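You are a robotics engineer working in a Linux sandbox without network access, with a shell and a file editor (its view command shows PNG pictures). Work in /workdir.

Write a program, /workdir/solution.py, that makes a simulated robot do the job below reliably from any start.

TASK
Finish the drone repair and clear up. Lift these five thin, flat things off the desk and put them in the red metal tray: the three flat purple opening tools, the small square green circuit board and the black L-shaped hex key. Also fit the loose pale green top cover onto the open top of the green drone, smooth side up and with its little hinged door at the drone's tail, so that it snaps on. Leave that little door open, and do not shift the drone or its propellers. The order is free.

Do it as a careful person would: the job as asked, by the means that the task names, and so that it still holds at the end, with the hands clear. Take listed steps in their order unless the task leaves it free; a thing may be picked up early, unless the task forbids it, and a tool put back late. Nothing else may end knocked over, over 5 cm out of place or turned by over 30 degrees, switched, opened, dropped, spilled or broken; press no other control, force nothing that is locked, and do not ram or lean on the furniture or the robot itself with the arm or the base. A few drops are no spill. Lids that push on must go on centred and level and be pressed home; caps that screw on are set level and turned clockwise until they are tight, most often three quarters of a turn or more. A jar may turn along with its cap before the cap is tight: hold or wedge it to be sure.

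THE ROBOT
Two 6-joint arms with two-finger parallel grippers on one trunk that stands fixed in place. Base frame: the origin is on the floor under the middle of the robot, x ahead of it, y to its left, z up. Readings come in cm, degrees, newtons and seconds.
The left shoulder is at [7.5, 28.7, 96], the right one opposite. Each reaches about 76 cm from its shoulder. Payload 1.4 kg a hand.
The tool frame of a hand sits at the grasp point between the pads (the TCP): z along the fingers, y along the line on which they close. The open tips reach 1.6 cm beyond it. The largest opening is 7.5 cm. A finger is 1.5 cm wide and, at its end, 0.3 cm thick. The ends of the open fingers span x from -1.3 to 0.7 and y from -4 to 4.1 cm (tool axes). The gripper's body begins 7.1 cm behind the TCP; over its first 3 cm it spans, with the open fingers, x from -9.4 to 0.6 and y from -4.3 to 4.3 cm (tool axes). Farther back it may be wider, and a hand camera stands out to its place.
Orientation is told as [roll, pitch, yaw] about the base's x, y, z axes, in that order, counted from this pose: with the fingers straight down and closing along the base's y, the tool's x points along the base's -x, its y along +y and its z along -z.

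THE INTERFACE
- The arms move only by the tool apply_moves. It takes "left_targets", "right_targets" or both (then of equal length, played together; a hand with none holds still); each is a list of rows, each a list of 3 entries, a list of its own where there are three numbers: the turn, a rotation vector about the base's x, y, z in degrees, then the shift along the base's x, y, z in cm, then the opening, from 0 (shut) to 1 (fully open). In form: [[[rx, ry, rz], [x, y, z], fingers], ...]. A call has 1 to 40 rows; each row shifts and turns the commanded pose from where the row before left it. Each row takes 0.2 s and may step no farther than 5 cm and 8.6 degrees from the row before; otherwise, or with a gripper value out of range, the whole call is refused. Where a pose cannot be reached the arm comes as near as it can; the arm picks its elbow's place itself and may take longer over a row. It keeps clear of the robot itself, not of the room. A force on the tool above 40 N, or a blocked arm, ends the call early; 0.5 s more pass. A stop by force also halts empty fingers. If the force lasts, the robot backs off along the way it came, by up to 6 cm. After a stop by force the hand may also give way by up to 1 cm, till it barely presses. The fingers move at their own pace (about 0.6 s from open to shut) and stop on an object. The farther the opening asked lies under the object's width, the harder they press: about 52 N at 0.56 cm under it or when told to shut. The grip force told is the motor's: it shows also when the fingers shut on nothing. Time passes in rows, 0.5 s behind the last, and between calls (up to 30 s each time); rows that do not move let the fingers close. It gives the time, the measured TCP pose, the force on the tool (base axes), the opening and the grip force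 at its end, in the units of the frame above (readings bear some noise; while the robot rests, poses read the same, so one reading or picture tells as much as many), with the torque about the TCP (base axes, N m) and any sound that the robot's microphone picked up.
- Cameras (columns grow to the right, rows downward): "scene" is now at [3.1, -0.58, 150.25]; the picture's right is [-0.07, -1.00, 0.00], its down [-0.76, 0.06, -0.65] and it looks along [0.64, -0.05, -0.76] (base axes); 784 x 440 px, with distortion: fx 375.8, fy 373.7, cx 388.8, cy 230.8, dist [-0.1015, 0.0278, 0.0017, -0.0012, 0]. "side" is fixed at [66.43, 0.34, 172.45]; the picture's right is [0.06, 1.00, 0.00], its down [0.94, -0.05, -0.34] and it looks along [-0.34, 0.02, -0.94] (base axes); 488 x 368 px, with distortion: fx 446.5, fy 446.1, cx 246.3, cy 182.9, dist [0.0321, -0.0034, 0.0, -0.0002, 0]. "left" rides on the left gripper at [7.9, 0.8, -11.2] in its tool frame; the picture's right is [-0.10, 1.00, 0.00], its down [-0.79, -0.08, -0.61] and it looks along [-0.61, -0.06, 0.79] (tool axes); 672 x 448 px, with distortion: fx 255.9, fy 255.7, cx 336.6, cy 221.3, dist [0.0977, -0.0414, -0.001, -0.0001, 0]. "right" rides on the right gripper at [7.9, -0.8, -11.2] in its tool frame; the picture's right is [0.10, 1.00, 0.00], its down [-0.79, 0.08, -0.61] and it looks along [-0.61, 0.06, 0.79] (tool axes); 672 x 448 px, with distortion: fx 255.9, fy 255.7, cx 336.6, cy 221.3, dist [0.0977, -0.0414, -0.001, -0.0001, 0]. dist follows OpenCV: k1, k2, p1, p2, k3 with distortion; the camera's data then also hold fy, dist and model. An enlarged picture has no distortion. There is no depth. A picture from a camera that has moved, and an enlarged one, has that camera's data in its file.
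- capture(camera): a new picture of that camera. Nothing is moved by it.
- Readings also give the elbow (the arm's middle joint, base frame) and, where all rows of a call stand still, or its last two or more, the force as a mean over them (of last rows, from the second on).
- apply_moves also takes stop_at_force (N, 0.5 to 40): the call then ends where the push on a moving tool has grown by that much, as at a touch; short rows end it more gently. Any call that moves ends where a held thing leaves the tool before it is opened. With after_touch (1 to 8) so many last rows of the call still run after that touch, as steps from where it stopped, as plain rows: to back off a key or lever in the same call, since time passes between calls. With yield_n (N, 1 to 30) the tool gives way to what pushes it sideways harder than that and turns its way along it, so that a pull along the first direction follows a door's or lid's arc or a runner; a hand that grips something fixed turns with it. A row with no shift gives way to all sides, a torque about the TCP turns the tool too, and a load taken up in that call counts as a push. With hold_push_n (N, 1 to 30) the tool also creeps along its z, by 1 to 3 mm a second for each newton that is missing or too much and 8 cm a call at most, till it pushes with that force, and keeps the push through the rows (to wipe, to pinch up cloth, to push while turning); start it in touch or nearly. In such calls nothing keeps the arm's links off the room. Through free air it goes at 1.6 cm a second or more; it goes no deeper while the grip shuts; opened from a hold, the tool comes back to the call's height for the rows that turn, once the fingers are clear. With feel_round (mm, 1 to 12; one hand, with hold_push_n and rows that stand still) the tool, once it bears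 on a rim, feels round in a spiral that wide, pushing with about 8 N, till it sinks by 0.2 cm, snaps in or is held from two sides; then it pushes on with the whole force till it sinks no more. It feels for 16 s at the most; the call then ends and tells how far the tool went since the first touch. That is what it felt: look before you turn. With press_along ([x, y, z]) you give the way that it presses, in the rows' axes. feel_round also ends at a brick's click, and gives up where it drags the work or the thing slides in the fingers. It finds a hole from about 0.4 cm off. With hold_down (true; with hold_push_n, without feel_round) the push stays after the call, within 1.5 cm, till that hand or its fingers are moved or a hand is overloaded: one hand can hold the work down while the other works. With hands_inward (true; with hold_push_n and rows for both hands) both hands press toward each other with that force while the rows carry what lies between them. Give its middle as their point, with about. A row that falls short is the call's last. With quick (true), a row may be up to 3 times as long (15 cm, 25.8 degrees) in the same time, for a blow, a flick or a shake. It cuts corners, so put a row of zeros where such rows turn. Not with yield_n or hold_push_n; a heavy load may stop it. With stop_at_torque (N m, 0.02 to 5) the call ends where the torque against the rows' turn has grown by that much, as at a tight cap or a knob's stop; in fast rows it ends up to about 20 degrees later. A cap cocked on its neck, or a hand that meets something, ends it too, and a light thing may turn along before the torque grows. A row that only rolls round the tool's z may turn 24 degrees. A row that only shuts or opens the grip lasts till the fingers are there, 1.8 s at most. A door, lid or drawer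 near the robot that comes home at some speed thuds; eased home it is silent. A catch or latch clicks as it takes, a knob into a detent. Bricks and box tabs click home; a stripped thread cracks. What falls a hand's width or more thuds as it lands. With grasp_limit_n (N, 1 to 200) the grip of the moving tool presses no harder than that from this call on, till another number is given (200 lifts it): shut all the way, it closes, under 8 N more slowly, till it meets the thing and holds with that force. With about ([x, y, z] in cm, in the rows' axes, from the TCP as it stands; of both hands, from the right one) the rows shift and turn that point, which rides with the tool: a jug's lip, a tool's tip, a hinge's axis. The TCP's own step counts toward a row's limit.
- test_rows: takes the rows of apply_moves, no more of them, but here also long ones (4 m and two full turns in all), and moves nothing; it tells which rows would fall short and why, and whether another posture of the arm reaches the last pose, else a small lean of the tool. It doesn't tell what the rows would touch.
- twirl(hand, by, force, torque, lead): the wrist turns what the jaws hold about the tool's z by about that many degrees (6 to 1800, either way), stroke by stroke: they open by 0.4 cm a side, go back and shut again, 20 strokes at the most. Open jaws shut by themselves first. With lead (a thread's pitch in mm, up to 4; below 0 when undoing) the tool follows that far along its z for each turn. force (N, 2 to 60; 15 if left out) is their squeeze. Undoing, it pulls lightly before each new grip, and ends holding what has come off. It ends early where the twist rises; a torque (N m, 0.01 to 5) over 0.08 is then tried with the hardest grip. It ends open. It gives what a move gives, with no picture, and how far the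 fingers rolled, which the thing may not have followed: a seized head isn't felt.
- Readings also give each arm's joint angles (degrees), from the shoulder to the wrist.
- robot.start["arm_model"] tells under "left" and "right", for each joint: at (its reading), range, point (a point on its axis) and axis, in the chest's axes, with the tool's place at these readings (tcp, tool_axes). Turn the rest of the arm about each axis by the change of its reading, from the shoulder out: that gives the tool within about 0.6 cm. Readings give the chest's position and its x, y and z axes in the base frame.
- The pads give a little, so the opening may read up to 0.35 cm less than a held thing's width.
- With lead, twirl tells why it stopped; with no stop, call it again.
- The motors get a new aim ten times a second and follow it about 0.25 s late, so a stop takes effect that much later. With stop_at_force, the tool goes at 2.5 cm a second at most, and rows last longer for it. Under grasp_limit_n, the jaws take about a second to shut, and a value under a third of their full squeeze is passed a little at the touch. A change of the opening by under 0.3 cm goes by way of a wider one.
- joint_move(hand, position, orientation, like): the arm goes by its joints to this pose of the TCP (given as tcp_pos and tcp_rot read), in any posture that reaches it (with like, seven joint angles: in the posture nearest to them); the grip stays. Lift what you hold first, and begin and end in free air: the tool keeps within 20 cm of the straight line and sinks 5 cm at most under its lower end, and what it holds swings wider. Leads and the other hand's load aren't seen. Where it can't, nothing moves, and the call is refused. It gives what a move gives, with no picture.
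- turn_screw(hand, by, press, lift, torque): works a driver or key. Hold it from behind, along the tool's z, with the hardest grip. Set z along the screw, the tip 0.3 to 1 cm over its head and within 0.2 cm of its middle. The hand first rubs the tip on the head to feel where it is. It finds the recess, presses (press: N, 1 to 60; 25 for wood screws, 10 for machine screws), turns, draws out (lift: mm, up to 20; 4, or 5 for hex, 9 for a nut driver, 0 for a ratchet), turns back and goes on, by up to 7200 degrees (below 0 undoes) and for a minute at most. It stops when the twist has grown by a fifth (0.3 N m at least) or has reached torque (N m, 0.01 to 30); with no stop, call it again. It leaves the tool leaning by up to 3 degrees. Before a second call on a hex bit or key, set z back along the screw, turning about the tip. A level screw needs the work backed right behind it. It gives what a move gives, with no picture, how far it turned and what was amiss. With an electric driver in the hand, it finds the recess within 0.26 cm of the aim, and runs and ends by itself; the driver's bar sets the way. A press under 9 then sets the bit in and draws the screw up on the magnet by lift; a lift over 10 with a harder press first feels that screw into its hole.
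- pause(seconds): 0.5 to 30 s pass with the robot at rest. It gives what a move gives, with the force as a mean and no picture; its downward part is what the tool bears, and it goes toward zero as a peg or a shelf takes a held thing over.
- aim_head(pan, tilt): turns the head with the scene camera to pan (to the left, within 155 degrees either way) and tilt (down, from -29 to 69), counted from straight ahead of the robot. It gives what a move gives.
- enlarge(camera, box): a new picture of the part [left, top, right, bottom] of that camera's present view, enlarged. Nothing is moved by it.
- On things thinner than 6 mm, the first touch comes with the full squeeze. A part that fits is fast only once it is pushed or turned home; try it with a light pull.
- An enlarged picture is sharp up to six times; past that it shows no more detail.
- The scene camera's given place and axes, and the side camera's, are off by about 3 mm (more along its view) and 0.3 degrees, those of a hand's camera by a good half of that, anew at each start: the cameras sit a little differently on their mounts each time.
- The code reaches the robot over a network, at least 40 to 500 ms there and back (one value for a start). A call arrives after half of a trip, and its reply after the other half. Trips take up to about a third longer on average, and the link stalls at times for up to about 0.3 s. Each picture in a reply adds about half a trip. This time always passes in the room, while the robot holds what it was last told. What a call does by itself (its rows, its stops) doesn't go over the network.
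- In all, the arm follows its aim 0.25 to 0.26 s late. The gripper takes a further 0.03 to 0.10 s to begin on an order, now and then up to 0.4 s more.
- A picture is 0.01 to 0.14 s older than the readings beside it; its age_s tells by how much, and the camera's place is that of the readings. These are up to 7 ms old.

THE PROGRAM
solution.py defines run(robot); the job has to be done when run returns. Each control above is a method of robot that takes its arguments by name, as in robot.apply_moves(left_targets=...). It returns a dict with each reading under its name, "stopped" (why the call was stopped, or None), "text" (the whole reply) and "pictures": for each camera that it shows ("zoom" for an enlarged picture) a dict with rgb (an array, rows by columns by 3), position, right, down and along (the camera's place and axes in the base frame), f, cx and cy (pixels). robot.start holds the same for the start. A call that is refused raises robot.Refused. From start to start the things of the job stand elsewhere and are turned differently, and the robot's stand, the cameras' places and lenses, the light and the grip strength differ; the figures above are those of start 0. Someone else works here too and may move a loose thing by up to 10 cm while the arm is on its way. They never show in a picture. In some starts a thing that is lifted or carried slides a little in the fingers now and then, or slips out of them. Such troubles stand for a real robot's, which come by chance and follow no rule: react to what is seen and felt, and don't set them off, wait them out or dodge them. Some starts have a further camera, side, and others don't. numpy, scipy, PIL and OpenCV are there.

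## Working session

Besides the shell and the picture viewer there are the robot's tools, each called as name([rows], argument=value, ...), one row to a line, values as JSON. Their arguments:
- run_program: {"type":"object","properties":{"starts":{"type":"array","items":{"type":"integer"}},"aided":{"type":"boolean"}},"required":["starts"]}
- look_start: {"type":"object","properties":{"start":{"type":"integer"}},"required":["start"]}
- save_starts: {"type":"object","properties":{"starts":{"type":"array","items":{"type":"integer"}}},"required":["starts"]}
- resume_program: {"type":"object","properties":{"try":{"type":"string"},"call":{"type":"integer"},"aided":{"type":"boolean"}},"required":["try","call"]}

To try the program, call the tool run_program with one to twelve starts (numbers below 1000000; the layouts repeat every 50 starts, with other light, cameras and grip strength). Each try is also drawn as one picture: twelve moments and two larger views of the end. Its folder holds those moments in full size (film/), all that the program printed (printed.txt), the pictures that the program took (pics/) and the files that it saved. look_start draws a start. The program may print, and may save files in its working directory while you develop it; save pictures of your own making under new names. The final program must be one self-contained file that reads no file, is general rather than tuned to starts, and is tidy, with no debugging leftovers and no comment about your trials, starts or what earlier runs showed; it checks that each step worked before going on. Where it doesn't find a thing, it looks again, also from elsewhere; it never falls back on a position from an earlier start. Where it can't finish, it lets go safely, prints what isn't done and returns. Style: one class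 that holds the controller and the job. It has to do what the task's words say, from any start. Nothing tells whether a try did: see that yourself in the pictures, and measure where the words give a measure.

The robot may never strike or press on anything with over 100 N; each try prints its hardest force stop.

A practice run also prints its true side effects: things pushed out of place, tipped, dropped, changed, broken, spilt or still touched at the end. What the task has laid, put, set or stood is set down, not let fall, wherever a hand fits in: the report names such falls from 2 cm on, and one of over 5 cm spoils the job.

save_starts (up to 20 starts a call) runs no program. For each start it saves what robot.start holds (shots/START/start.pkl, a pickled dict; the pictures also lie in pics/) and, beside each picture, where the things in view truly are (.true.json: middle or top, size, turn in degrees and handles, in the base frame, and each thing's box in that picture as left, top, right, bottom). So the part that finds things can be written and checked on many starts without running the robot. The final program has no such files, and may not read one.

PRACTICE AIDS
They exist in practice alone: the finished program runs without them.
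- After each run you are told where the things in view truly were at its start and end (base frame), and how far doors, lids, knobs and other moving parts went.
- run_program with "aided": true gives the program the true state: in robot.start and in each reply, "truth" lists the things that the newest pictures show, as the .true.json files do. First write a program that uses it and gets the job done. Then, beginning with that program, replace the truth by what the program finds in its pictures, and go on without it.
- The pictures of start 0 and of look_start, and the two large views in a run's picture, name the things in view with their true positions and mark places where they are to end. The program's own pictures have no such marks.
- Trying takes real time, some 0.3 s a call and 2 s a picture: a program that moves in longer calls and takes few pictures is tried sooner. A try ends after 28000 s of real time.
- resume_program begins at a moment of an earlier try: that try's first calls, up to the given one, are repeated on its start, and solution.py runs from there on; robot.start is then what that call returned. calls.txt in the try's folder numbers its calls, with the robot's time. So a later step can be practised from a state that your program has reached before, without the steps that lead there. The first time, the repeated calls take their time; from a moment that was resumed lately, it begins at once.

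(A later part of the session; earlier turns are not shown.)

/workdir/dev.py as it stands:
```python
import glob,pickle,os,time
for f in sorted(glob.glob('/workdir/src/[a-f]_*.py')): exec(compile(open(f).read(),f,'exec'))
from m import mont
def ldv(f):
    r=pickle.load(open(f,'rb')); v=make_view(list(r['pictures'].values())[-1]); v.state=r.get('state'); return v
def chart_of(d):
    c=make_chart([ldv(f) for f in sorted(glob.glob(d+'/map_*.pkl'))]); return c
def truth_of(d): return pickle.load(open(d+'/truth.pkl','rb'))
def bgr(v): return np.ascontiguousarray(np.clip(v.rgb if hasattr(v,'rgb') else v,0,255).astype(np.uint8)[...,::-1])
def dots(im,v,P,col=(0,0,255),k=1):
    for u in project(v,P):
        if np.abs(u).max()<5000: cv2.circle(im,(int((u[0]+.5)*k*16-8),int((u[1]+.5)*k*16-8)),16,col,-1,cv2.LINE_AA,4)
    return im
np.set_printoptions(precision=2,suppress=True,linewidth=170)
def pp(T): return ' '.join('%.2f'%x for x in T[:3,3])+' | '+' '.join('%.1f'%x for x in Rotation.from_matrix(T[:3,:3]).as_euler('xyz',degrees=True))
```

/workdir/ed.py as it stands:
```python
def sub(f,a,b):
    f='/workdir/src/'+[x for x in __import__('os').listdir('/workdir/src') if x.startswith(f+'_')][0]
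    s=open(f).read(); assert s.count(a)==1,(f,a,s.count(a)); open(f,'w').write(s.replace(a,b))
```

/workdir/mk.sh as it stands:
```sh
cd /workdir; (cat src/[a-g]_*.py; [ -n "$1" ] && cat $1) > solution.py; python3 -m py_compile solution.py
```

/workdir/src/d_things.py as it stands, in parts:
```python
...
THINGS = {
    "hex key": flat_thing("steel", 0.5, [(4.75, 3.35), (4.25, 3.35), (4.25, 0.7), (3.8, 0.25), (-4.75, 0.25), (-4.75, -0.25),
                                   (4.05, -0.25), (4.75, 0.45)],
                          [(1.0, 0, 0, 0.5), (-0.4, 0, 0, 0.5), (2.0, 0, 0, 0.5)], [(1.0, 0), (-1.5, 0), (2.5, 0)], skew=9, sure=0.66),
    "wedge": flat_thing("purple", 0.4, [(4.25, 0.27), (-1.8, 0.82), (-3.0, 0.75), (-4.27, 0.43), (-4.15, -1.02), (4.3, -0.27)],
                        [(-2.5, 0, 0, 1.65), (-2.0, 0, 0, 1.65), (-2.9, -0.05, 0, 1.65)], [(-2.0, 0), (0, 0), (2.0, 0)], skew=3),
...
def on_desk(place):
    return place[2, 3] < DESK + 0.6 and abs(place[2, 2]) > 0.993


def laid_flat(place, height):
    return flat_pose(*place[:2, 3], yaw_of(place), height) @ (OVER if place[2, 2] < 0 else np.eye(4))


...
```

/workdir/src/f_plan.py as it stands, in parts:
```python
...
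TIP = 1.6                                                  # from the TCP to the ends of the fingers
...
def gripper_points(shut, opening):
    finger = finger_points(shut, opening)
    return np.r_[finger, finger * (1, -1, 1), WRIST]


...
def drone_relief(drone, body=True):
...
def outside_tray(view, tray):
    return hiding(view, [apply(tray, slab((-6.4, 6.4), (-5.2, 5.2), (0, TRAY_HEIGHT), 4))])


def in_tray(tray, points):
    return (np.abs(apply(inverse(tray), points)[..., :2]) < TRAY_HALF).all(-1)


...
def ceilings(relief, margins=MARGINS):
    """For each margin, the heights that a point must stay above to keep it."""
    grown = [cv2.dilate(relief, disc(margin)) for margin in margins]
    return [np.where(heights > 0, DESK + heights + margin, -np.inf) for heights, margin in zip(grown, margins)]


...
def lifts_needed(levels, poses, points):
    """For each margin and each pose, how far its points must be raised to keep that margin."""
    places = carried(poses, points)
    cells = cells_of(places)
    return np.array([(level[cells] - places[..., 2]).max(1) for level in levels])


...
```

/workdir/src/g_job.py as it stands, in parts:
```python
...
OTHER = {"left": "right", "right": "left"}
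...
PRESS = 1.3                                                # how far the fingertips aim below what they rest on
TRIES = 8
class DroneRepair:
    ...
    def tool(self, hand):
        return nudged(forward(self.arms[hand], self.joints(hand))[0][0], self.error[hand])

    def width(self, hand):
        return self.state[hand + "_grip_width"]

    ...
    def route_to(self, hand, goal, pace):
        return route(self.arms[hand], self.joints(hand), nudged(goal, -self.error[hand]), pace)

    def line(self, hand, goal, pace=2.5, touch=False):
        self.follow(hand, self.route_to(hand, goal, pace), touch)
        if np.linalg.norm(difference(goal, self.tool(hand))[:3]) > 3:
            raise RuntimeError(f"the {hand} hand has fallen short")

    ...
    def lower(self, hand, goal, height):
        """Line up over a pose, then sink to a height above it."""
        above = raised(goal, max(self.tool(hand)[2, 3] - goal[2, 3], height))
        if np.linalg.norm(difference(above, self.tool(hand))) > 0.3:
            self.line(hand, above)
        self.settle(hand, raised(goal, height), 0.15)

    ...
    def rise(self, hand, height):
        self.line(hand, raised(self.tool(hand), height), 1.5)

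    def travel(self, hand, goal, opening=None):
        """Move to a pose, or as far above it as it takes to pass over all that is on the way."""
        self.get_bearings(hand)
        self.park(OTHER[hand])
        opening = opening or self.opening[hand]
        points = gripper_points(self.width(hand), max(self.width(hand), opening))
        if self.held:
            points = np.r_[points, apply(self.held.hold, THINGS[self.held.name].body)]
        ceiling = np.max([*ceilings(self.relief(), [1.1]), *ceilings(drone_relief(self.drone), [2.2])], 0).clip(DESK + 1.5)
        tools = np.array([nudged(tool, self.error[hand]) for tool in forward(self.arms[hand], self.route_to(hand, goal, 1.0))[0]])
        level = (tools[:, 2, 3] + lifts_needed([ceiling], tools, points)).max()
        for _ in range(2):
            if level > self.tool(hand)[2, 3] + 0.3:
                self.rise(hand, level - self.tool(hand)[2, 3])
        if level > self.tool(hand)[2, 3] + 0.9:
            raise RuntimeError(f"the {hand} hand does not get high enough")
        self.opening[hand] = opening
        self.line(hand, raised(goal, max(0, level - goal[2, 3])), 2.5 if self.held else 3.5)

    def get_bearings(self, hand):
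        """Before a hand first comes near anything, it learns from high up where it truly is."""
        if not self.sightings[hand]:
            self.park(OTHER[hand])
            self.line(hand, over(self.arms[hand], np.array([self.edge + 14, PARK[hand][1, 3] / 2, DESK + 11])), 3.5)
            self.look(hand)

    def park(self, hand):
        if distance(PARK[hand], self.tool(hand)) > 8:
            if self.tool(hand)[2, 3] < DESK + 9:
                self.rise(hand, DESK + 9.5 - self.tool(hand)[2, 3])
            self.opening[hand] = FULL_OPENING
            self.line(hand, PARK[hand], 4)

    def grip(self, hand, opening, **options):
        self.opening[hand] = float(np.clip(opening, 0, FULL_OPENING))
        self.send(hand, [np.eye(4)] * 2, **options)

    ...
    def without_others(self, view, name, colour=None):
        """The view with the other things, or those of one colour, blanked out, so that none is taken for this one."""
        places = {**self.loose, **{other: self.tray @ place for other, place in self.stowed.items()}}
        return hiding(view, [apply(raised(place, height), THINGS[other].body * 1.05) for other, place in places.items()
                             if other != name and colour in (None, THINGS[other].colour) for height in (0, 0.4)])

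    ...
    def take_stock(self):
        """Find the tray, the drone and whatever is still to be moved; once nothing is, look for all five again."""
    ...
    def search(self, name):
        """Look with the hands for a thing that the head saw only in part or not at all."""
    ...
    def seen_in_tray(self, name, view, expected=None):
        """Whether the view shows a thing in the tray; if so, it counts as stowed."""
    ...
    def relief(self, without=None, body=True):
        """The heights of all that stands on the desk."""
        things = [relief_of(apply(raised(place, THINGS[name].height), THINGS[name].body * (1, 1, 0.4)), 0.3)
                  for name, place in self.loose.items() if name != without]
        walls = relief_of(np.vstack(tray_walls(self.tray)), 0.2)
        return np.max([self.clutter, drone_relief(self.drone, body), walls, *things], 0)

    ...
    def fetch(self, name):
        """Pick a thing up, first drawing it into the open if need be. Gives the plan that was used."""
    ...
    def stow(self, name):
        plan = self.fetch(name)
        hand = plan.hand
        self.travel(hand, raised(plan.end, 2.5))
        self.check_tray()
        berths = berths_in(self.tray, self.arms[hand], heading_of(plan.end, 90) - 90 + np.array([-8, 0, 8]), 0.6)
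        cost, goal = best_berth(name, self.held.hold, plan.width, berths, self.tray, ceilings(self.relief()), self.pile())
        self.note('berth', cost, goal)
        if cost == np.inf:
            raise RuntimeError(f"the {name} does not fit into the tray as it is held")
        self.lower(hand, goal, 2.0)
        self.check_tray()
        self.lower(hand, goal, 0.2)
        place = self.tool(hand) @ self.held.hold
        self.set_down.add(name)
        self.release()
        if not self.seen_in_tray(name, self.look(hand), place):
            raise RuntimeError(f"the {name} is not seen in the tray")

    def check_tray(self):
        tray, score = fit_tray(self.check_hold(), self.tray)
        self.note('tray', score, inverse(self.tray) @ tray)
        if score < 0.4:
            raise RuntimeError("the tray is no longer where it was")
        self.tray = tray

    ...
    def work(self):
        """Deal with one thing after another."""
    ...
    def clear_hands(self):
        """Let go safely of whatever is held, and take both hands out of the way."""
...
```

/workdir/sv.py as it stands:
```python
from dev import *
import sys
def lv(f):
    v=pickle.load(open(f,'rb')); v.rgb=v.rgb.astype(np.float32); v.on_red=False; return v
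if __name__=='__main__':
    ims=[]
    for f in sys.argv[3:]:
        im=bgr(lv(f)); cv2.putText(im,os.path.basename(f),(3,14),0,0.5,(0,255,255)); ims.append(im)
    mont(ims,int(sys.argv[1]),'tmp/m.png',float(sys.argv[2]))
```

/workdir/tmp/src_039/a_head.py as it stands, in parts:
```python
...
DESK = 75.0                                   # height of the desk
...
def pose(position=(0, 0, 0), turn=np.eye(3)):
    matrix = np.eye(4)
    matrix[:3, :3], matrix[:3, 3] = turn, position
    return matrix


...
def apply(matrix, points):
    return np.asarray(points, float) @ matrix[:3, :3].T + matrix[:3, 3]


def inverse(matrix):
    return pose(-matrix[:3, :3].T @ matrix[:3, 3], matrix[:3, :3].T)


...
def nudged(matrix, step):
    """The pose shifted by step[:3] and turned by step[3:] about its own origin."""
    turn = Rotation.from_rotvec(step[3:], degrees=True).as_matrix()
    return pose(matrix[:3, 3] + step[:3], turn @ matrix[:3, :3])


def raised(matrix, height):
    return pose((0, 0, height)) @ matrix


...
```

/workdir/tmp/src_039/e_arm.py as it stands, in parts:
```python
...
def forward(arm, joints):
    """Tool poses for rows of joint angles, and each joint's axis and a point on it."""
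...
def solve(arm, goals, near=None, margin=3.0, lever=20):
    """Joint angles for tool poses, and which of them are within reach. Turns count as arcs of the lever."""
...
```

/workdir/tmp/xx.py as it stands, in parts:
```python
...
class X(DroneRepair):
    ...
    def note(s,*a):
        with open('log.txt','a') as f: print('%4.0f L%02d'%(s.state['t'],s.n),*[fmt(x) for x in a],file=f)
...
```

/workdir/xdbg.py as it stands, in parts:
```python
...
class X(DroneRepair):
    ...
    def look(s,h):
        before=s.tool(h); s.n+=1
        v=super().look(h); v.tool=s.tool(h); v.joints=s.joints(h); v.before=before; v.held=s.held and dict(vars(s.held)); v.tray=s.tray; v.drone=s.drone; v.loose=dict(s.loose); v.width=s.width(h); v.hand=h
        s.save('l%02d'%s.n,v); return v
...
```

run_program(starts=[2,5,15])

```text
start 2: the program ran to its end; ended at 1470 s after 546 calls; force stops 0; side effects: pry tool was dropped, not set down; pry tool was let fall 7 cm into its place; spare motor board was let fall 4 cm into its place; picture: runs/042_start2/film.png
truly, at the start (base frame, cm): hex key middle [41.0, -18.2, 75.2], turned 153.0 degrees; red battery tray top [50.3, -1.5, 75.2], turned -89.0 degrees; wide opening wedge middle [47.6, -10.4, 75.2], turned 95.0 degrees; pry tool middle [54.6, -27.9, 75.2], turned 162.0 degrees; steel case opener middle [51.1, -15.6, 75.2], turned -112.0 degrees; spare motor board middle [48.0, -41.0, 75.1], turned -29.0 degrees; camera drone middle [41.5, 13.5, 77.0], turned -96.0 degrees; rear right second propeller blade middle [32.0, 1.8, 78.0], turned to -0.0 degrees (shut 0.0, open 360.0); rear right motor middle [32.5, 5.1, 77.4], turned to 0.0 degrees (shut 0.0, open 360.0); rear right first propeller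 blade middle [35.2, 4.7, 78.0], turned to 0.0 degrees (shut 0.0, open 360.0); rear right drone arm middle [33.9, 7.0, 76.5], turned to 0.0 degrees (shut 0.0, open 100.0); chipped propeller blade middle [32.2, 20.5, 78.1], turned to -0.0 degrees (shut 0.0, open 360.0); rear left first propeller blade middle [34.2, 20.5, 78.0], turned to 0.0 degrees (shut 0.0, open 360.0); front right motor middle [45.2, 4.5, 79.5], turned to 0.0 degrees (shut 0.0, open 360.0); front right second propeller blade middle [45.5, 1.3, 80.1], turned to -0.0 degrees (shut 0.0, open 360.0); front right drone arm middle [44.8, 5.9, 78.1], turned to 0.0 degrees (shut 0.0, open 100.0)
truly, at the end (base frame, cm): hex key middle [50.5, -5.4, 75.4], turned 171.0 degrees; red battery tray top [50.4, -1.7, 75.2], turned -87.0 degrees; wide opening wedge middle [48.9, 1.0, 75.4], turned 106.0 degrees; pry tool middle [51.6, -0.2, 75.4], turned 112.0 degrees; steel case opener middle [52.5, -2.7, 75.7], turned -39.0 degrees; spare motor board middle [52.2, -1.3, 75.9], turned -95.0 degrees; camera drone middle [41.5, 13.5, 77.0], turned -96.0 degrees; rear left motor middle [33.6, 23.2, 77.4], turned to 0.0 degrees (shut 0.0, open 360.0); chipped propeller blade middle [32.2, 20.5, 78.1], turned to -0.0 degrees (shut 0.0, open 360.0); battery door middle [47.1, 37.3, 76.5], turned to 0.0 degrees (shut 75.0, open 0.0); rear left first propeller blade middle [34.2, 20.5, 78.0], turned to 0.0 degrees (shut 0.0, open 360.0); rear left drone arm middle [34.7, 21.2, 76.5], turned to 0.0 degrees (shut 0.0, open 100.0); drone top cover middle [47.4, 30.4, 75.6], turned 180.0 degrees; screw of the front left first propeller blade middle [46.7, 22.5, 80.1], turned -100.0 degrees; front left first propeller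 blade middle [45.1, 20.4, 80.0], turned to 0.0 degrees (shut 0.0, open 360.0); front left motor middle [46.5, 22.1, 79.5], turned to -0.0 degrees (shut 0.0, open 360.0)
truly, parts that move: rear right second propeller blade turns from 0 (shut) to 360 (open) degrees: -0 at the start, -0 to -0 on the way, -0 at the end; rear right motor turns from 0 (shut) to 360 (open) degrees: 0 at the start, 0 to 0 on the way, 0 at the end; rear right first propeller blade turns from 0 (shut) to 360 (open) degrees: 0 at the start, 0 to 0 on the way, 0 at the end; rear right drone arm turns from 0 (shut) to 100 (open) degrees: 0 at the start, 0 to 0 on the way, 0 at the end; chipped propeller blade turns from 0 (shut) to 360 (open) degrees: -0 at the start, -0 to -0 on the way, -0 at the end; rear left first propeller blade turns from 0 (shut) to 360 (open) degrees: 0 at the start, 0 to 0 on the way, 0 at the end; front right motor turns from 0 (shut) to 360 (open) degrees: 0 at the start, 0 to 0 on the way, 0 at the end; front right second propeller blade turns from 0 (shut) to 360 (open) degrees: -0 at the start, -0 to -0 on the way, -0 at the end
Setback: dropped on purpose hex key
Setback: dropped on purpose wedge
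Setback: dropped on purpose pry tool
Setback: the fingers missed the pry tool
Setback: the right arm stopped in row 8 (right hand): the held thing left the tool; the commanded pose is now the measured one
Setback: dropped on purpose case opener
Setback: dropped on purpose board
Setback: the case opener is nowhere to be seen
Setback: the fingers missed the pry tool
Setback: the pry tool is nowhere to be seen
Not done: the pry tool is not in the tray.
{'wedge', 'hex key', 'board'} t 1466.2

start 5: the program ran to its end; ended at 1429 s after 539 calls; force stops 0; side effects: spare board was dropped, not set down; pry tool was let fall 5 cm into its place; spare motor board was let fall 6 cm into its place; picture: runs/042_start5/film.png
truly, at the start (base frame, cm): hex key middle [39.6, -20.1, 75.2], turned 5.0 degrees; red battery tray top [48.9, -2.3, 75.2], turned -129.0 degrees; wide opening wedge middle [44.6, -13.1, 75.2], turned 83.0 degrees; pry tool middle [50.5, -23.7, 75.2], turned -137.0 degrees; steel case opener middle [56.2, -15.6, 75.2], turned -165.0 degrees; spare motor board middle [56.6, -32.3, 75.1], turned -74.0 degrees; camera drone middle [44.1, 14.6, 77.0], turned -11.0 degrees; rear left motor middle [33.7, 7.6, 77.4], turned to 0.0 degrees (shut 0.0, open 360.0); chipped propeller blade middle [36.2, 6.0, 78.1], turned to -0.0 degrees (shut 0.0, open 360.0); rear left first propeller blade middle [36.4, 7.9, 78.0], turned to 0.0 degrees (shut 0.0, open 360.0); rear left drone arm middle [35.8, 8.5, 76.5], turned to 0.0 degrees (shut 0.0, open 100.0); front left first propeller blade middle [37.4, 18.7, 80.0], turned to 0.0 degrees (shut 0.0, open 360.0); front left second propeller blade middle [38.4, 18.5, 80.2], turned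 to 0.0 degrees (shut 0.0, open 360.0); front left motor middle [35.9, 20.3, 79.5], turned to -0.0 degrees (shut 0.0, open 360.0); front left drone arm middle [37.1, 19.6, 78.1], turned to 0.0 degrees (shut 0.0, open 100.0); drone camera middle [44.8, 21.0, 77.1], turned to 0.0 degrees (shut 0.0, open -85.0)
truly, at the end (base frame, cm): hex key middle [48.5, -2.6, 75.4], turned 125.0 degrees; red battery tray top [49.9, -2.2, 75.2], turned -135.0 degrees; wide opening wedge middle [49.8, -3.3, 75.4], turned -136.0 degrees; pry tool middle [47.7, -6.2, 75.4], turned 39.0 degrees; steel case opener middle [52.1, -2.1, 75.3], turned -143.0 degrees; spare motor board middle [50.3, -2.3, 75.8], turned -43.0 degrees; camera drone middle [44.1, 14.6, 77.0], turned -11.0 degrees; front left motor middle [35.9, 20.3, 79.5], turned to -0.0 degrees (shut 0.0, open 360.0); battery door middle [47.1, 37.3, 76.5], turned to 0.0 degrees (shut 75.0, open 0.0); front left first propeller blade middle [37.4, 18.7, 80.0], turned to 0.0 degrees (shut 0.0, open 360.0); front left drone arm middle [37.1, 19.6, 78.1], turned to 0.0 degrees (shut 0.0, open 100.0); front left second propeller blade middle [38.4, 18.5, 80.2], turned to 0.0 degrees (shut 0.0, open 360.0); drone top cover middle [47.4, 30.4, 75.6], turned 180.0 degrees; drone camera middle [44.8, 21.0, 77.1], turned to 0.0 degrees (shut 0.0, open -85.0)
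truly, parts that move: rear left motor turns from 0 (shut) to 360 (open) degrees: 0 at the start, 0 to 0 on the way, 0 at the end; chipped propeller blade turns from 0 (shut) to 360 (open) degrees: -0 at the start, -0 to -0 on the way, -0 at the end; rear left first propeller blade turns from 0 (shut) to 360 (open) degrees: 0 at the start, 0 to 0 on the way, 0 at the end; rear left drone arm turns from 0 (shut) to 100 (open) degrees: 0 at the start, 0 to 0 on the way, 0 at the end; front left first propeller blade turns from 0 (shut) to 360 (open) degrees: 0 at the start, 0 to 0 on the way, 0 at the end; front left second propeller blade turns from 0 (shut) to 360 (open) degrees: 0 at the start, 0 to 0 on the way, 0 at the end; front left motor turns from 0 (shut) to 360 (open) degrees: -0 at the start, -0 to -0 on the way, -0 at the end; front left drone arm turns from 0 (shut) to 100 (open) degrees: 0 at the start, 0 to 0 on the way, 0 at the end
Setback: dropped on purpose hex key
Setback: dropped on purpose wedge
Setback: the fingers missed the wedge
Setback: dropped on purpose pry tool
Setback: the fingers missed the pry tool
Setback: dropped on purpose case opener
Setback: the fingers missed the case opener
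Setback: dropped on purpose board
Setback: the fingers missed the wedge
Setback: there is no way to get at the pry tool
Setback: the fingers missed the case opener
Setback: the pry tool is nowhere to be seen
Setback: the case opener is nowhere to be seen
Not done: the pry tool is not in the tray.
Not done: the case opener is not in the tray.
{'board', 'hex key'} t 1427.5

start 15: the program ran to its end; ended at 686 s after 322 calls; force stops 0; side effects: pry tool was dropped, not set down; pry tool was let fall 6 cm into its place; spare motor board was let fall 5 cm into its place; picture: runs/042_start15/film.png
truly, at the start (base frame, cm): hex key middle [40.3, -19.3, 75.2], turned 17.0 degrees; red battery tray top [42.2, -2.2, 75.2], turned 97.0 degrees; wide opening wedge middle [49.2, -12.0, 75.2], turned -92.0 degrees; pry tool middle [51.1, -18.7, 75.2], turned 138.0 degrees; steel case opener middle [52.1, -25.2, 75.2], turned 62.0 degrees; spare motor board middle [41.5, -30.7, 75.1], turned -76.0 degrees; camera drone middle [44.5, 13.2, 77.0], turned 154.0 degrees; front right first propeller blade middle [34.3, 10.3, 80.1], turned to -0.0 degrees (shut 0.0, open 360.0); front right second propeller blade middle [31.8, 13.7, 80.1], turned to -0.0 degrees (shut 0.0, open 360.0); front right motor middle [34.8, 12.9, 79.5], turned to 0.0 degrees (shut 0.0, open 360.0); front right drone arm middle [36.3, 12.8, 78.1], turned to 0.0 degrees (shut 0.0, open 100.0); drone camera middle [42.2, 7.2, 77.1], turned to 0.0 degrees (shut 0.0, open -85.0); rear right first propeller blade middle [38.5, 22.2, 78.0], turned to 0.0 degrees (shut 0.0, open 360.0); red battery tray middle [42.2, -2.2, 76.7], turned 97.0 degrees; front left second propeller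 blade middle [49.0, 8.1, 80.2], turned to 0.0 degrees (shut 0.0, open 360.0); front left first propeller blade middle [49.8, 7.5, 80.0], turned to 0.0 degrees (shut 0.0, open 360.0)
truly, at the end (base frame, cm): hex key middle [42.8, -0.8, 75.4], turned -39.0 degrees; red battery tray top [42.3, -2.0, 75.2], turned 98.0 degrees; wide opening wedge middle [41.5, -3.1, 75.8], turned 123.0 degrees; pry tool middle [45.2, -0.8, 75.6], turned 136.0 degrees; steel case opener middle [40.9, -1.6, 76.0], turned 115.0 degrees; spare motor board middle [39.8, -3.4, 76.1], turned -85.0 degrees; camera drone middle [44.5, 13.2, 77.0], turned 154.0 degrees; rear right second propeller blade middle [36.8, 26.2, 78.0], turned to -0.0 degrees (shut 0.0, open 360.0); battery door middle [47.1, 37.3, 76.5], turned to 0.0 degrees (shut 75.0, open 0.0); rear right motor middle [39.8, 24.6, 77.4], turned to 0.0 degrees (shut 0.0, open 360.0); rear right first propeller blade middle [38.5, 22.2, 78.0], turned to 0.0 degrees (shut 0.0, open 360.0); rear right drone arm middle [41.1, 22.5, 76.5], turned to 0.0 degrees (shut 0.0, open 100.0); drone top cover middle [47.4, 30.4, 75.6], turned 180.0 degrees; front right second propeller blade middle [31.8, 13.7, 80.1], turned to -0.0 degrees (shut 0.0, open 360.0); front right motor middle [34.8, 12.9, 79.5], turned to 0.0 degrees (shut 0.0, open 360.0); front right drone arm middle [36.3, 12.8, 78.1], turned to 0.0 degrees (shut 0.0, open 100.0)
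truly, parts that move: front right first propeller blade turns from 0 (shut) to 360 (open) degrees: -0 at the start, -0 to -0 on the way, -0 at the end; front right second propeller blade turns from 0 (shut) to 360 (open) degrees: -0 at the start, -0 to -0 on the way, -0 at the end; front right motor turns from 0 (shut) to 360 (open) degrees: 0 at the start, 0 to 0 on the way, 0 at the end; front right drone arm turns from 0 (shut) to 100 (open) degrees: 0 at the start, 0 to 0 on the way, 0 at the end; drone camera turns from 0 (shut) to -85 (open) degrees: 0 at the start, 0 to 0 on the way, 0 at the end; rear right first propeller blade turns from 0 (shut) to 360 (open) degrees: 0 at the start, 0 to 0 on the way, 0 at the end; front left second propeller blade turns from 0 (shut) to 360 (open) degrees: 0 at the start, 0 to 0 on the way, 0 at the end; front left first propeller blade turns from 0 (shut) to 360 (open) degrees: 0 at the start, 0 to 0 on the way, 0 at the end
Setback: dropped on purpose hex key
Setback: dropped on purpose wedge
Setback: dropped on purpose pry tool
Setback: dropped on purpose case opener
Setback: dropped on purpose board
Done: the five things are in the tray and the cover is on the drone.
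{'wedge', 'pry tool', 'hex key', 'board', 'case opener'} t 683.4
```

```bash
cd /workdir; sed -n '/DROP pry/,$p' runs/042_start15/log.txt | grep -v "stock\| tray [01]" | cut -c1-150
```

```text
 338 L29 DROP pry tool [40.63 -0.48 82.71 | -0.4 -0.4 27.7]
 339 L29 SETBACK dropped on purpose pry tool
 374 L30 search pry tool 0 None
 374 L30 in tray pry tool 0.95 [39.88 0.01 75.65 | 0.0 0.0 29.4]
 374 L30 plan pry tool right 38.94 -0.51 75.71 h29 t10 s0 op1.9 cost 2.5/4.3 -> 39.85 -0.39 75.76 h30 t10 s0
 380 L31 spot pry tool 0.90 [39.85 0.08 75.65 | 0.0 0.0 31.4]
 389 L32 spot pry tool 1.24 [39.40 -0.13 75.65 | 0.0 0.0 31.0]
 397 L32 touch pry tool [38.25 -0.88 77.28 | 179.9 9.9 -149.0]
 398 L32 shut pry tool 0.85 [38.23 -0.61 77.30 | 179.4 10.1 -148.9]
 398 L33 hold pry tool 0.01 [0.06 -0.23 0.00 | 0.0 0.0 1.6]
 402 L34 hold pry tool 0.36 [0.01 -0.21 0.00 | 0.1 -0.0 -6.3]
 406 L35 hold pry tool 0.37 [0.00 -0.07 -0.00 | 0.0 0.0 -1.7]
 406 L35 berth 1.41 [42.49 -3.75 77.35 | -180.0 10.0 -142.0]
 414 L36 hold pry tool -0.00 [0.00 0.00 0.00 | 0.0 0.0 0.0]
 427 L37 in tray pry tool 0.70 [0.67 0.59 -0.15 | 0.1 0.3 9.0]
 427 L37 plan case opener right 51.00 -24.92 75.00 h-30 t-0 s0 op4.0 cost 1.0/3.3 -> 39.83 -2.91 76.10 h60 t-0 s0
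 435 L38 spot case opener 0.92 [51.63 -25.28 75.00 | 0.0 0.0 149.3]
 442 L39 spot case opener 0.95 [51.63 -25.26 75.00 | 0.0 0.0 149.6]
 450 L39 touch case opener [51.04 -24.84 76.71 | 179.9 0.2 149.7]
 452 L39 shut case opener 2.03 [51.04 -24.93 76.70 | -180.0 0.1 149.7]
 452 L40 hold case opener 1.03 [0.02 -0.05 0.00 | -0.0 0.0 2.0]
 455 L41 hold case opener 1.03 [0.04 -0.05 0.00 | 0.0 0.0 0.9]
 463 L41 DROP case opener [40.00 -2.14 82.49 | -0.3 0.1 -116.5]
 464 L41 SETBACK dropped on purpose case opener
 498 L42 search case opener 0.15 [56.25 8.82 75.00 | 0.0 0.0 -77.5]
 498 L42 in tray case opener 0.47 [40.20 -3.48 75.85 | 0.0 0.0 -129.2]
 505 L43 search case opener 0.16 [33.03 -16.40 75.00 | 0.0 0.0 0.0]
 505 L43 in tray case opener 0.74 [40.15 -3.28 75.85 | -180.0 0.0 -132.8]
 505 L43 plan case opener right 39.67 -3.79 75.85 h47 t-0 s0 op4.0 cost 1.2/2.7 -> 39.71 -1.72 75.70 h30 t-0 s0
 514 L44 spot case opener 1.05 [40.25 -3.52 75.85 | 180.0 0.0 -130.8]
 522 L45 spot case opener 1.09 [40.18 -3.67 75.85 | -180.0 0.0 -132.6]
 530 L45 touch case opener [39.45 -4.28 76.80 | -180.0 -0.6 -132.6]
 532 L45 shut case opener 2.15 [39.47 -4.29 76.81 | -179.9 -0.6 -132.4]
 532 L46 hold case opener 0.70 [0.13 0.14 0.00 | 0.0 -0.0 -1.9]
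 535 L47 hold case opener 0.79 [1.03 -0.20 0.01 | -0.0 -0.0 2.8]
 539 L48 hold case opener 0.70 [-0.47 0.14 -0.05 | 0.1 10.0 -6.5]
 539 L48 berth 1.44 [40.48 -1.58 77.28 | -180.0 10.0 -150.0]
 549 L49 hold case opener 0.42 [0.23 -0.28 0.01 | 0.0 -0.0 -0.7]
 563 L50 in tray case opener 0.60 [-0.78 0.27 1.03 | -1.0 0.2 3.2]
 563 L50 plan board right 40.90 -30.60 75.00 h14 t-0 s0 op6.2 cost 1.0/5.1 -> 39.87 -2.91 76.50 h15 t-0 s0
 575 L51 spot board 0.96 [41.01 -30.69 75.00 | 0.0 0.0 13.4]
 584 L52 spot board 0.93 [41.00 -30.69 75.00 | 0.0 0.0 14.1]
 591 L52 touch board [41.12 -30.72 76.66 | -180.0 0.4 -166.0]
 593 L52 shut board 4.30 [41.19 -30.75 76.67 | -180.0 0.5 -166.0]
 593 L53 hold board 0.66 [0.02 0.04 -0.00 | 0.0 -0.0 1.6]
 596 L54 hold board 0.63 [0.03 -0.02 -0.00 | -0.0 0.0 -0.6]
 603 L54 DROP board [39.60 -2.89 82.51 | 0.0 0.2 15.8]
 604 L54 SETBACK dropped on purpose board
 627 L55 search board 0.43 [51.65 8.38 75.00 | 0.0 0.0 41.6]
 627 L55 in tray board 0.95 [39.11 -3.34 75.85 | 0.0 0.0 27.7]
 627 L55 plan board right 39.04 -3.38 75.85 h28 t-0 s0 op5.5 cost 3.8/7.8 -> 39.90 -2.90 76.50 h15 t-0 s0
 633 L56 spot board 0.96 [38.96 -3.31 75.85 | 0.0 0.0 33.7]
 642 L57 spot board 1.00 [39.09 -3.41 75.85 | 0.0 0.0 23.6]
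 647 L57 touch board [39.07 -3.29 77.31 | 180.0 0.2 -156.4]
 648 L57 shut board 4.27 [39.23 -3.25 76.87 | -179.9 0.7 -156.4]
 648 L58 hold board 0.45 [0.38 -0.23 -0.00 | -0.1 -0.0 -11.1]
 653 L59 hold board 0.40 [-0.16 0.02 0.00 | -0.0 0.0 -0.7]
 657 L60 hold board 0.32 [-0.20 0.15 -0.00 | 0.0 0.0 0.9]
 657 L60 berth 4.57 [39.96 -2.87 78.50 | -180.0 0.0 -173.0]
 666 L61 hold board 0.40 [-0.15 0.12 -0.00 | -0.0 0.0 1.0]
 674 L62 in tray board 0.93 [-0.22 -0.50 -1.79 | -0.2 0.1 -5.2]
```

```bash
cd /workdir; cat > x21.py <<'E'

class Y(X):
    def missing(s): return [n for n in super().missing() if n!='cover']
    def stow(s,n):
        plan=s.fetch(n); h=plan.hand
        s.travel(h,raised(plan.end,2.5)); s.rise(h,max(0.5,82.5-(s.tool(h)@s.held.hold)[2,3]))
        p=s.tool(h)@s.held.hold; s.note('DROP',n,p); s.held=None; s.grip(h,s.width(h)+2); s.grip(h,7.5)
        s.stowed[n]=inverse(s.tray)@laid_flat(p,75.4)
def run(robot):
    s=Y(robot); s.take_stock(); s.work(); s.clear_hands()
E
cat xdbg.py x21.py > tmp/xx.py; sh mk.sh tmp/xx.py
```

```text
(no output)
```

run_program(starts=[15])

```text
start 15: the program ran to its end; ended at 239 s after 110 calls; force stops 0; side effects: pry tool was dropped, not set down; pry tool was let fall 6 cm into its place; spare motor board was let fall 4 cm into its place; picture: runs/043_start15/film.png
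truly, at the start (base frame, cm): hex key middle [40.3, -19.3, 75.2], turned 17.0 degrees; red battery tray top [42.2, -2.2, 75.2], turned 97.0 degrees; wide opening wedge middle [49.2, -12.0, 75.2], turned -92.0 degrees; pry tool middle [51.1, -18.7, 75.2], turned 138.0 degrees; steel case opener middle [52.1, -25.2, 75.2], turned 62.0 degrees; spare motor board middle [41.5, -30.7, 75.1], turned -76.0 degrees; camera drone middle [44.5, 13.2, 77.0], turned 154.0 degrees; front right first propeller blade middle [34.3, 10.3, 80.1], turned to -0.0 degrees (shut 0.0, open 360.0); front right second propeller blade middle [31.8, 13.7, 80.1], turned to -0.0 degrees (shut 0.0, open 360.0); front right motor middle [34.8, 12.9, 79.5], turned to 0.0 degrees (shut 0.0, open 360.0); front right drone arm middle [36.3, 12.8, 78.1], turned to 0.0 degrees (shut 0.0, open 100.0); drone camera middle [42.2, 7.2, 77.1], turned to 0.0 degrees (shut 0.0, open -85.0); rear right first propeller blade middle [38.5, 22.2, 78.0], turned to 0.0 degrees (shut 0.0, open 360.0); red battery tray middle [42.2, -2.2, 76.7], turned 97.0 degrees; front left second propeller blade middle [49.0, 8.1, 80.2], turned to 0.0 degrees (shut 0.0, open 360.0); front left first propeller blade middle [49.8, 7.5, 80.0], turned to 0.0 degrees (shut 0.0, open 360.0)
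truly, at the end (base frame, cm): hex key middle [42.8, -6.1, 75.4], turned 162.0 degrees; red battery tray top [42.2, -2.2, 75.2], turned 97.0 degrees; wide opening wedge middle [43.7, -2.6, 75.3], turned 77.0 degrees; pry tool middle [42.9, 0.4, 75.4], turned -93.0 degrees; steel case opener middle [41.7, 0.0, 75.7], turned 145.0 degrees; spare motor board middle [43.8, -2.7, 75.9], turned 16.0 degrees; camera drone middle [44.5, 13.2, 77.0], turned 154.0 degrees; rear right second propeller blade middle [36.8, 26.2, 78.0], turned to -0.0 degrees (shut 0.0, open 360.0); battery door middle [47.1, 37.3, 76.5], turned to 0.0 degrees (shut 75.0, open 0.0); rear right motor middle [39.8, 24.6, 77.4], turned to 0.0 degrees (shut 0.0, open 360.0); rear right first propeller blade middle [38.5, 22.2, 78.0], turned to 0.0 degrees (shut 0.0, open 360.0); rear right drone arm middle [41.1, 22.5, 76.5], turned to 0.0 degrees (shut 0.0, open 100.0); drone top cover middle [47.4, 30.4, 75.6], turned 180.0 degrees; front right second propeller blade middle [31.8, 13.7, 80.1], turned to -0.0 degrees (shut 0.0, open 360.0); front right motor middle [34.8, 12.9, 79.5], turned to 0.0 degrees (shut 0.0, open 360.0); front right drone arm middle [36.3, 12.8, 78.1], turned to 0.0 degrees (shut 0.0, open 100.0)
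truly, parts that move: front right first propeller blade turns from 0 (shut) to 360 (open) degrees: -0 at the start, -0 to -0 on the way, -0 at the end; front right second propeller blade turns from 0 (shut) to 360 (open) degrees: -0 at the start, -0 to -0 on the way, -0 at the end; front right motor turns from 0 (shut) to 360 (open) degrees: 0 at the start, 0 to 0 on the way, 0 at the end; front right drone arm turns from 0 (shut) to 100 (open) degrees: 0 at the start, 0 to 0 on the way, 0 at the end; drone camera turns from 0 (shut) to -85 (open) degrees: 0 at the start, 0 to 0 on the way, 0 at the end; rear right first propeller blade turns from 0 (shut) to 360 (open) degrees: 0 at the start, 0 to 0 on the way, 0 at the end; front left second propeller blade turns from 0 (shut) to 360 (open) degrees: 0 at the start, 0 to 0 on the way, 0 at the end; front left first propeller blade turns from 0 (shut) to 360 (open) degrees: 0 at the start, 0 to 0 on the way, 0 at the end
```

```bash
cd /workdir; cat > tmp/e1.py <<'E'
from ed import sub
sub('g',''' One that fell in is to be laid down anew."""''','"""')
sub('g','''        found = self.seen_in_tray(name, self.without_others(view, name, THINGS[name].colour))
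        if found and name not in self.set_down and self.failures[name] < TRIES:
            self.loose[name] = self.tray @ self.stowed.pop(name)
        return found
''','''        return self.seen_in_tray(name, self.without_others(view, name, THINGS[name].colour))
''')
sub('g','''        self.set_down = set()                                  # those that were laid there, rather than fell in
''','')
sub('g','''        view, expected = self.without_others(self.look(hand), name), self.loose[name]
        view = (inside_tray if in_tray(self.tray, expected[:3, 3]) else outside_tray)(view, self.tray)
''','''        view, expected = outside_tray(self.without_others(self.look(hand), name), self.tray), self.loose[name]
''')
sub('g','''        hand, perched = plan.hand, name == "cover" and not on_desk(self.loose[name])
        self.line(hand, raised(goal, 0.1 if perched else -PRESS), 0.5, touch=True)
''','''        hand = plan.hand
        self.line(hand, raised(goal, -PRESS if on_desk(self.loose[name]) else 0.1), 0.5, touch=True)
''')
sub('g','''        self.set_down.discard(name)
''','')
sub('g','''        if perched:
''','''        if not on_desk(place):
''')
sub('g','''        self.set_down.add(name)
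''','')
E
PYTHONPATH=. python3 tmp/e1.py; sh mk.sh xdbg.py
cat > t52.py <<'E'
from sv import *
import re
R=[]
for d in sorted(glob.glob('runs/03[89]*')+glob.glob('runs/041*')+glob.glob('runs/034*')):
    o=[]
    for l in open(d+'/log.txt'):
        if ' berth ' in l:
            v=lv(d+'/l%02d.v'%int(re.search(r'L(\d+)',l).group(1)))
            p=v.tool@v.held['hold']; e=apply(v.tool,(0,0,TIP))-apply(v.before,(0,0,TIP))
            R.append((p[2,3]-75.2,np.linalg.norm(e[:2]),e[2])); o.append('%.1f'%R[-1][0])
    print(d[5:],*o,end=' | ')
R=np.array(R); print('\n',len(R),np.mean(R[:,0]>5.5)); print(np.percentile(R,[0,10,50,90,98,100],axis=0))
E
python3 t52.py
```

```text
034_start20 4.8 4.8 5.1 4.9 4.6 | 034_start26 6.8 7.7 8.7 7.1 7.4 | 034_start27 4.5 4.3 4.7 4.3 4.3 | 034_start28 7.2 5.2 4.8 7.7 5.4 | 034_start32 7.8 7.8 7.3 7.3 7.1 | 034_start39 4.4 4.1 4.5 4.3 | 038_start20 4.8 4.9 5.2 4.9 4.6 | 038_start34 4.7 5.2 5.1 4.7 3.9 | 038_start35 4.4 4.9 4.6 4.4 4.6 | 038_start36 5.3 8.2 5.0 5.3 5.0 | 038_start37 6.3 5.3 7.8 7.6 6.6 | 038_start38 4.0 4.6 4.4 4.4 | 039_start38 4.1 4.2 4.5 4.6 4.3 | 039_start51 4.3 8.5 4.3 4.9 3.8 | 039_start57 3.5 4.6 4.6 5.1 | 039_start62 4.8 7.3 7.3 7.4 6.9 | 039_start67 4.6 4.8 4.4 4.4 4.3 | 039_start74 5.5 6.3 7.2 7.4 7.1 | 041_start50 4.6 4.9 4.9 4.4 5.2 | 041_start52 7.9 8.0 8.1 8.0 7.4 | 041_start53 6.6 7.2 7.1 7.3 6.9 | 041_start54 6.5 4.9 4.5 7.4 4.7 | 041_start55 4.3 5.1 4.5 4.7 4.8 | 041_start56 5.0 5.0 5.3 4.1 4.9 | 
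 117 0.3247863247863248
[[ 3.46  0.03 -0.7 ]
 [ 4.32  0.27 -0.29]
 [ 4.93  0.54 -0.08]
 [ 7.61  1.06  0.16]
 [ 8.15  1.35  0.33]
 [ 8.68  1.46  0.47]]
```

```bash
cd /workdir; cat > tmp/e1.py <<'E'
from ed import sub
sub('g','''    def travel(self, hand, goal, opening=None):
        """Move to a pose, or as far above it as it takes to pass over all that is on the way."""
        self.get_bearings(hand)
        self.park(OTHER[hand])
        opening = opening or self.opening[hand]
        points = gripper_points(self.width(hand), max(self.width(hand), opening))
        if self.held:
            points = np.r_[points, apply(self.held.hold, THINGS[self.held.name].body)]
        ceiling = np.max([*ceilings(self.relief(), [1.1]), *ceilings(drone_relief(self.drone), [2.2])], 0).clip(DESK + 1.5)
        tools = np.array([nudged(tool, self.error[hand]) for tool in forward(self.arms[hand], self.route_to(hand, goal, 1.0))[0]])
        level = (tools[:, 2, 3] + lifts_needed([ceiling], tools, points)).max()
        for _ in range(2):
''','''    def safe_level(self, hand, goal, opening=0, gently=False):
        """The height at which a hand passes over all that is on its way to a pose; the drone gets a wide berth."""
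        points = gripper_points(self.width(hand), max(self.width(hand), opening))
        if self.held:
            points = np.r_[points, apply(self.held.hold, THINGS[self.held.name].body)]
        margin, drone_margin = (0.6, 0.7) if gently else (1.1, 2.2)
        ceiling = np.max([*ceilings(self.relief(), [margin]), *ceilings(drone_relief(self.drone), [drone_margin])], 0)
        tools = forward(self.arms[hand], self.route_to(hand, goal, 1.0))[0]
        tools = np.array([nudged(tool, self.error[hand]) for tool in tools])
        return (tools[:, 2, 3] + lifts_needed([ceiling.clip(DESK + 1.5)], tools, points)).max()

    def travel(self, hand, goal, opening=None, gently=False):
        """Move to a pose, or as far above it as is safe."""
        self.get_bearings(hand)
        self.park(OTHER[hand])
        opening = opening or self.opening[hand]
        level = self.safe_level(hand, goal, opening, gently)
        for _ in range(2):
''')
sub('g','''2.5 if self.held else 3.5)''','''1.0 if gently else 2.5 if self.held else 3.5)''')
sub('g','''        self.travel(hand, raised(plan.end, 2.5))
        self.check_tray()
''','''        self.travel(hand, self.short_of_drone(hand, raised(plan.end, 2.5)))
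        self.check_tray()
''')
sub('g','''        self.lower(hand, goal, 2.0)
        self.check_tray()
''','''        self.travel(hand, raised(goal, 2.0), gently=True)
        self.lower(hand, goal, 2.0)
        self.check_tray()
''')
sub('g','''    def check_tray(self):''','''    def short_of_drone(self, hand, goal):
        """A place to stop at or before a pose, to which a thing can be carried low instead of over the propellers."""
        away = (self.tray - self.drone)[:3, 3] * (1, 1, 0)
        stops = [(gap, pose(gap * away / np.linalg.norm(away)) @ goal) for gap in (0, 1.5, 3, 4.5, 6)]
        stops = [(gap, stop) for gap, stop in stops if not gap or solve(self.arms[hand], stop)[1][0]]
        return min(stops, key=lambda entry: self.safe_level(hand, entry[1]) + 0.1 * entry[0])[1]

    def check_tray(self):''')
sub('g','''        self.travel(hand, raised(goal, 2.0), gently=True)
''','''        self.travel(hand, raised(goal, 2.0), gently=True)
        self.note('gently', self.tool(hand) @ self.held.hold)
''')
E
PYTHONPATH=. python3 tmp/e1.py; sh mk.sh xdbg.py
```

```text
(no output)
```

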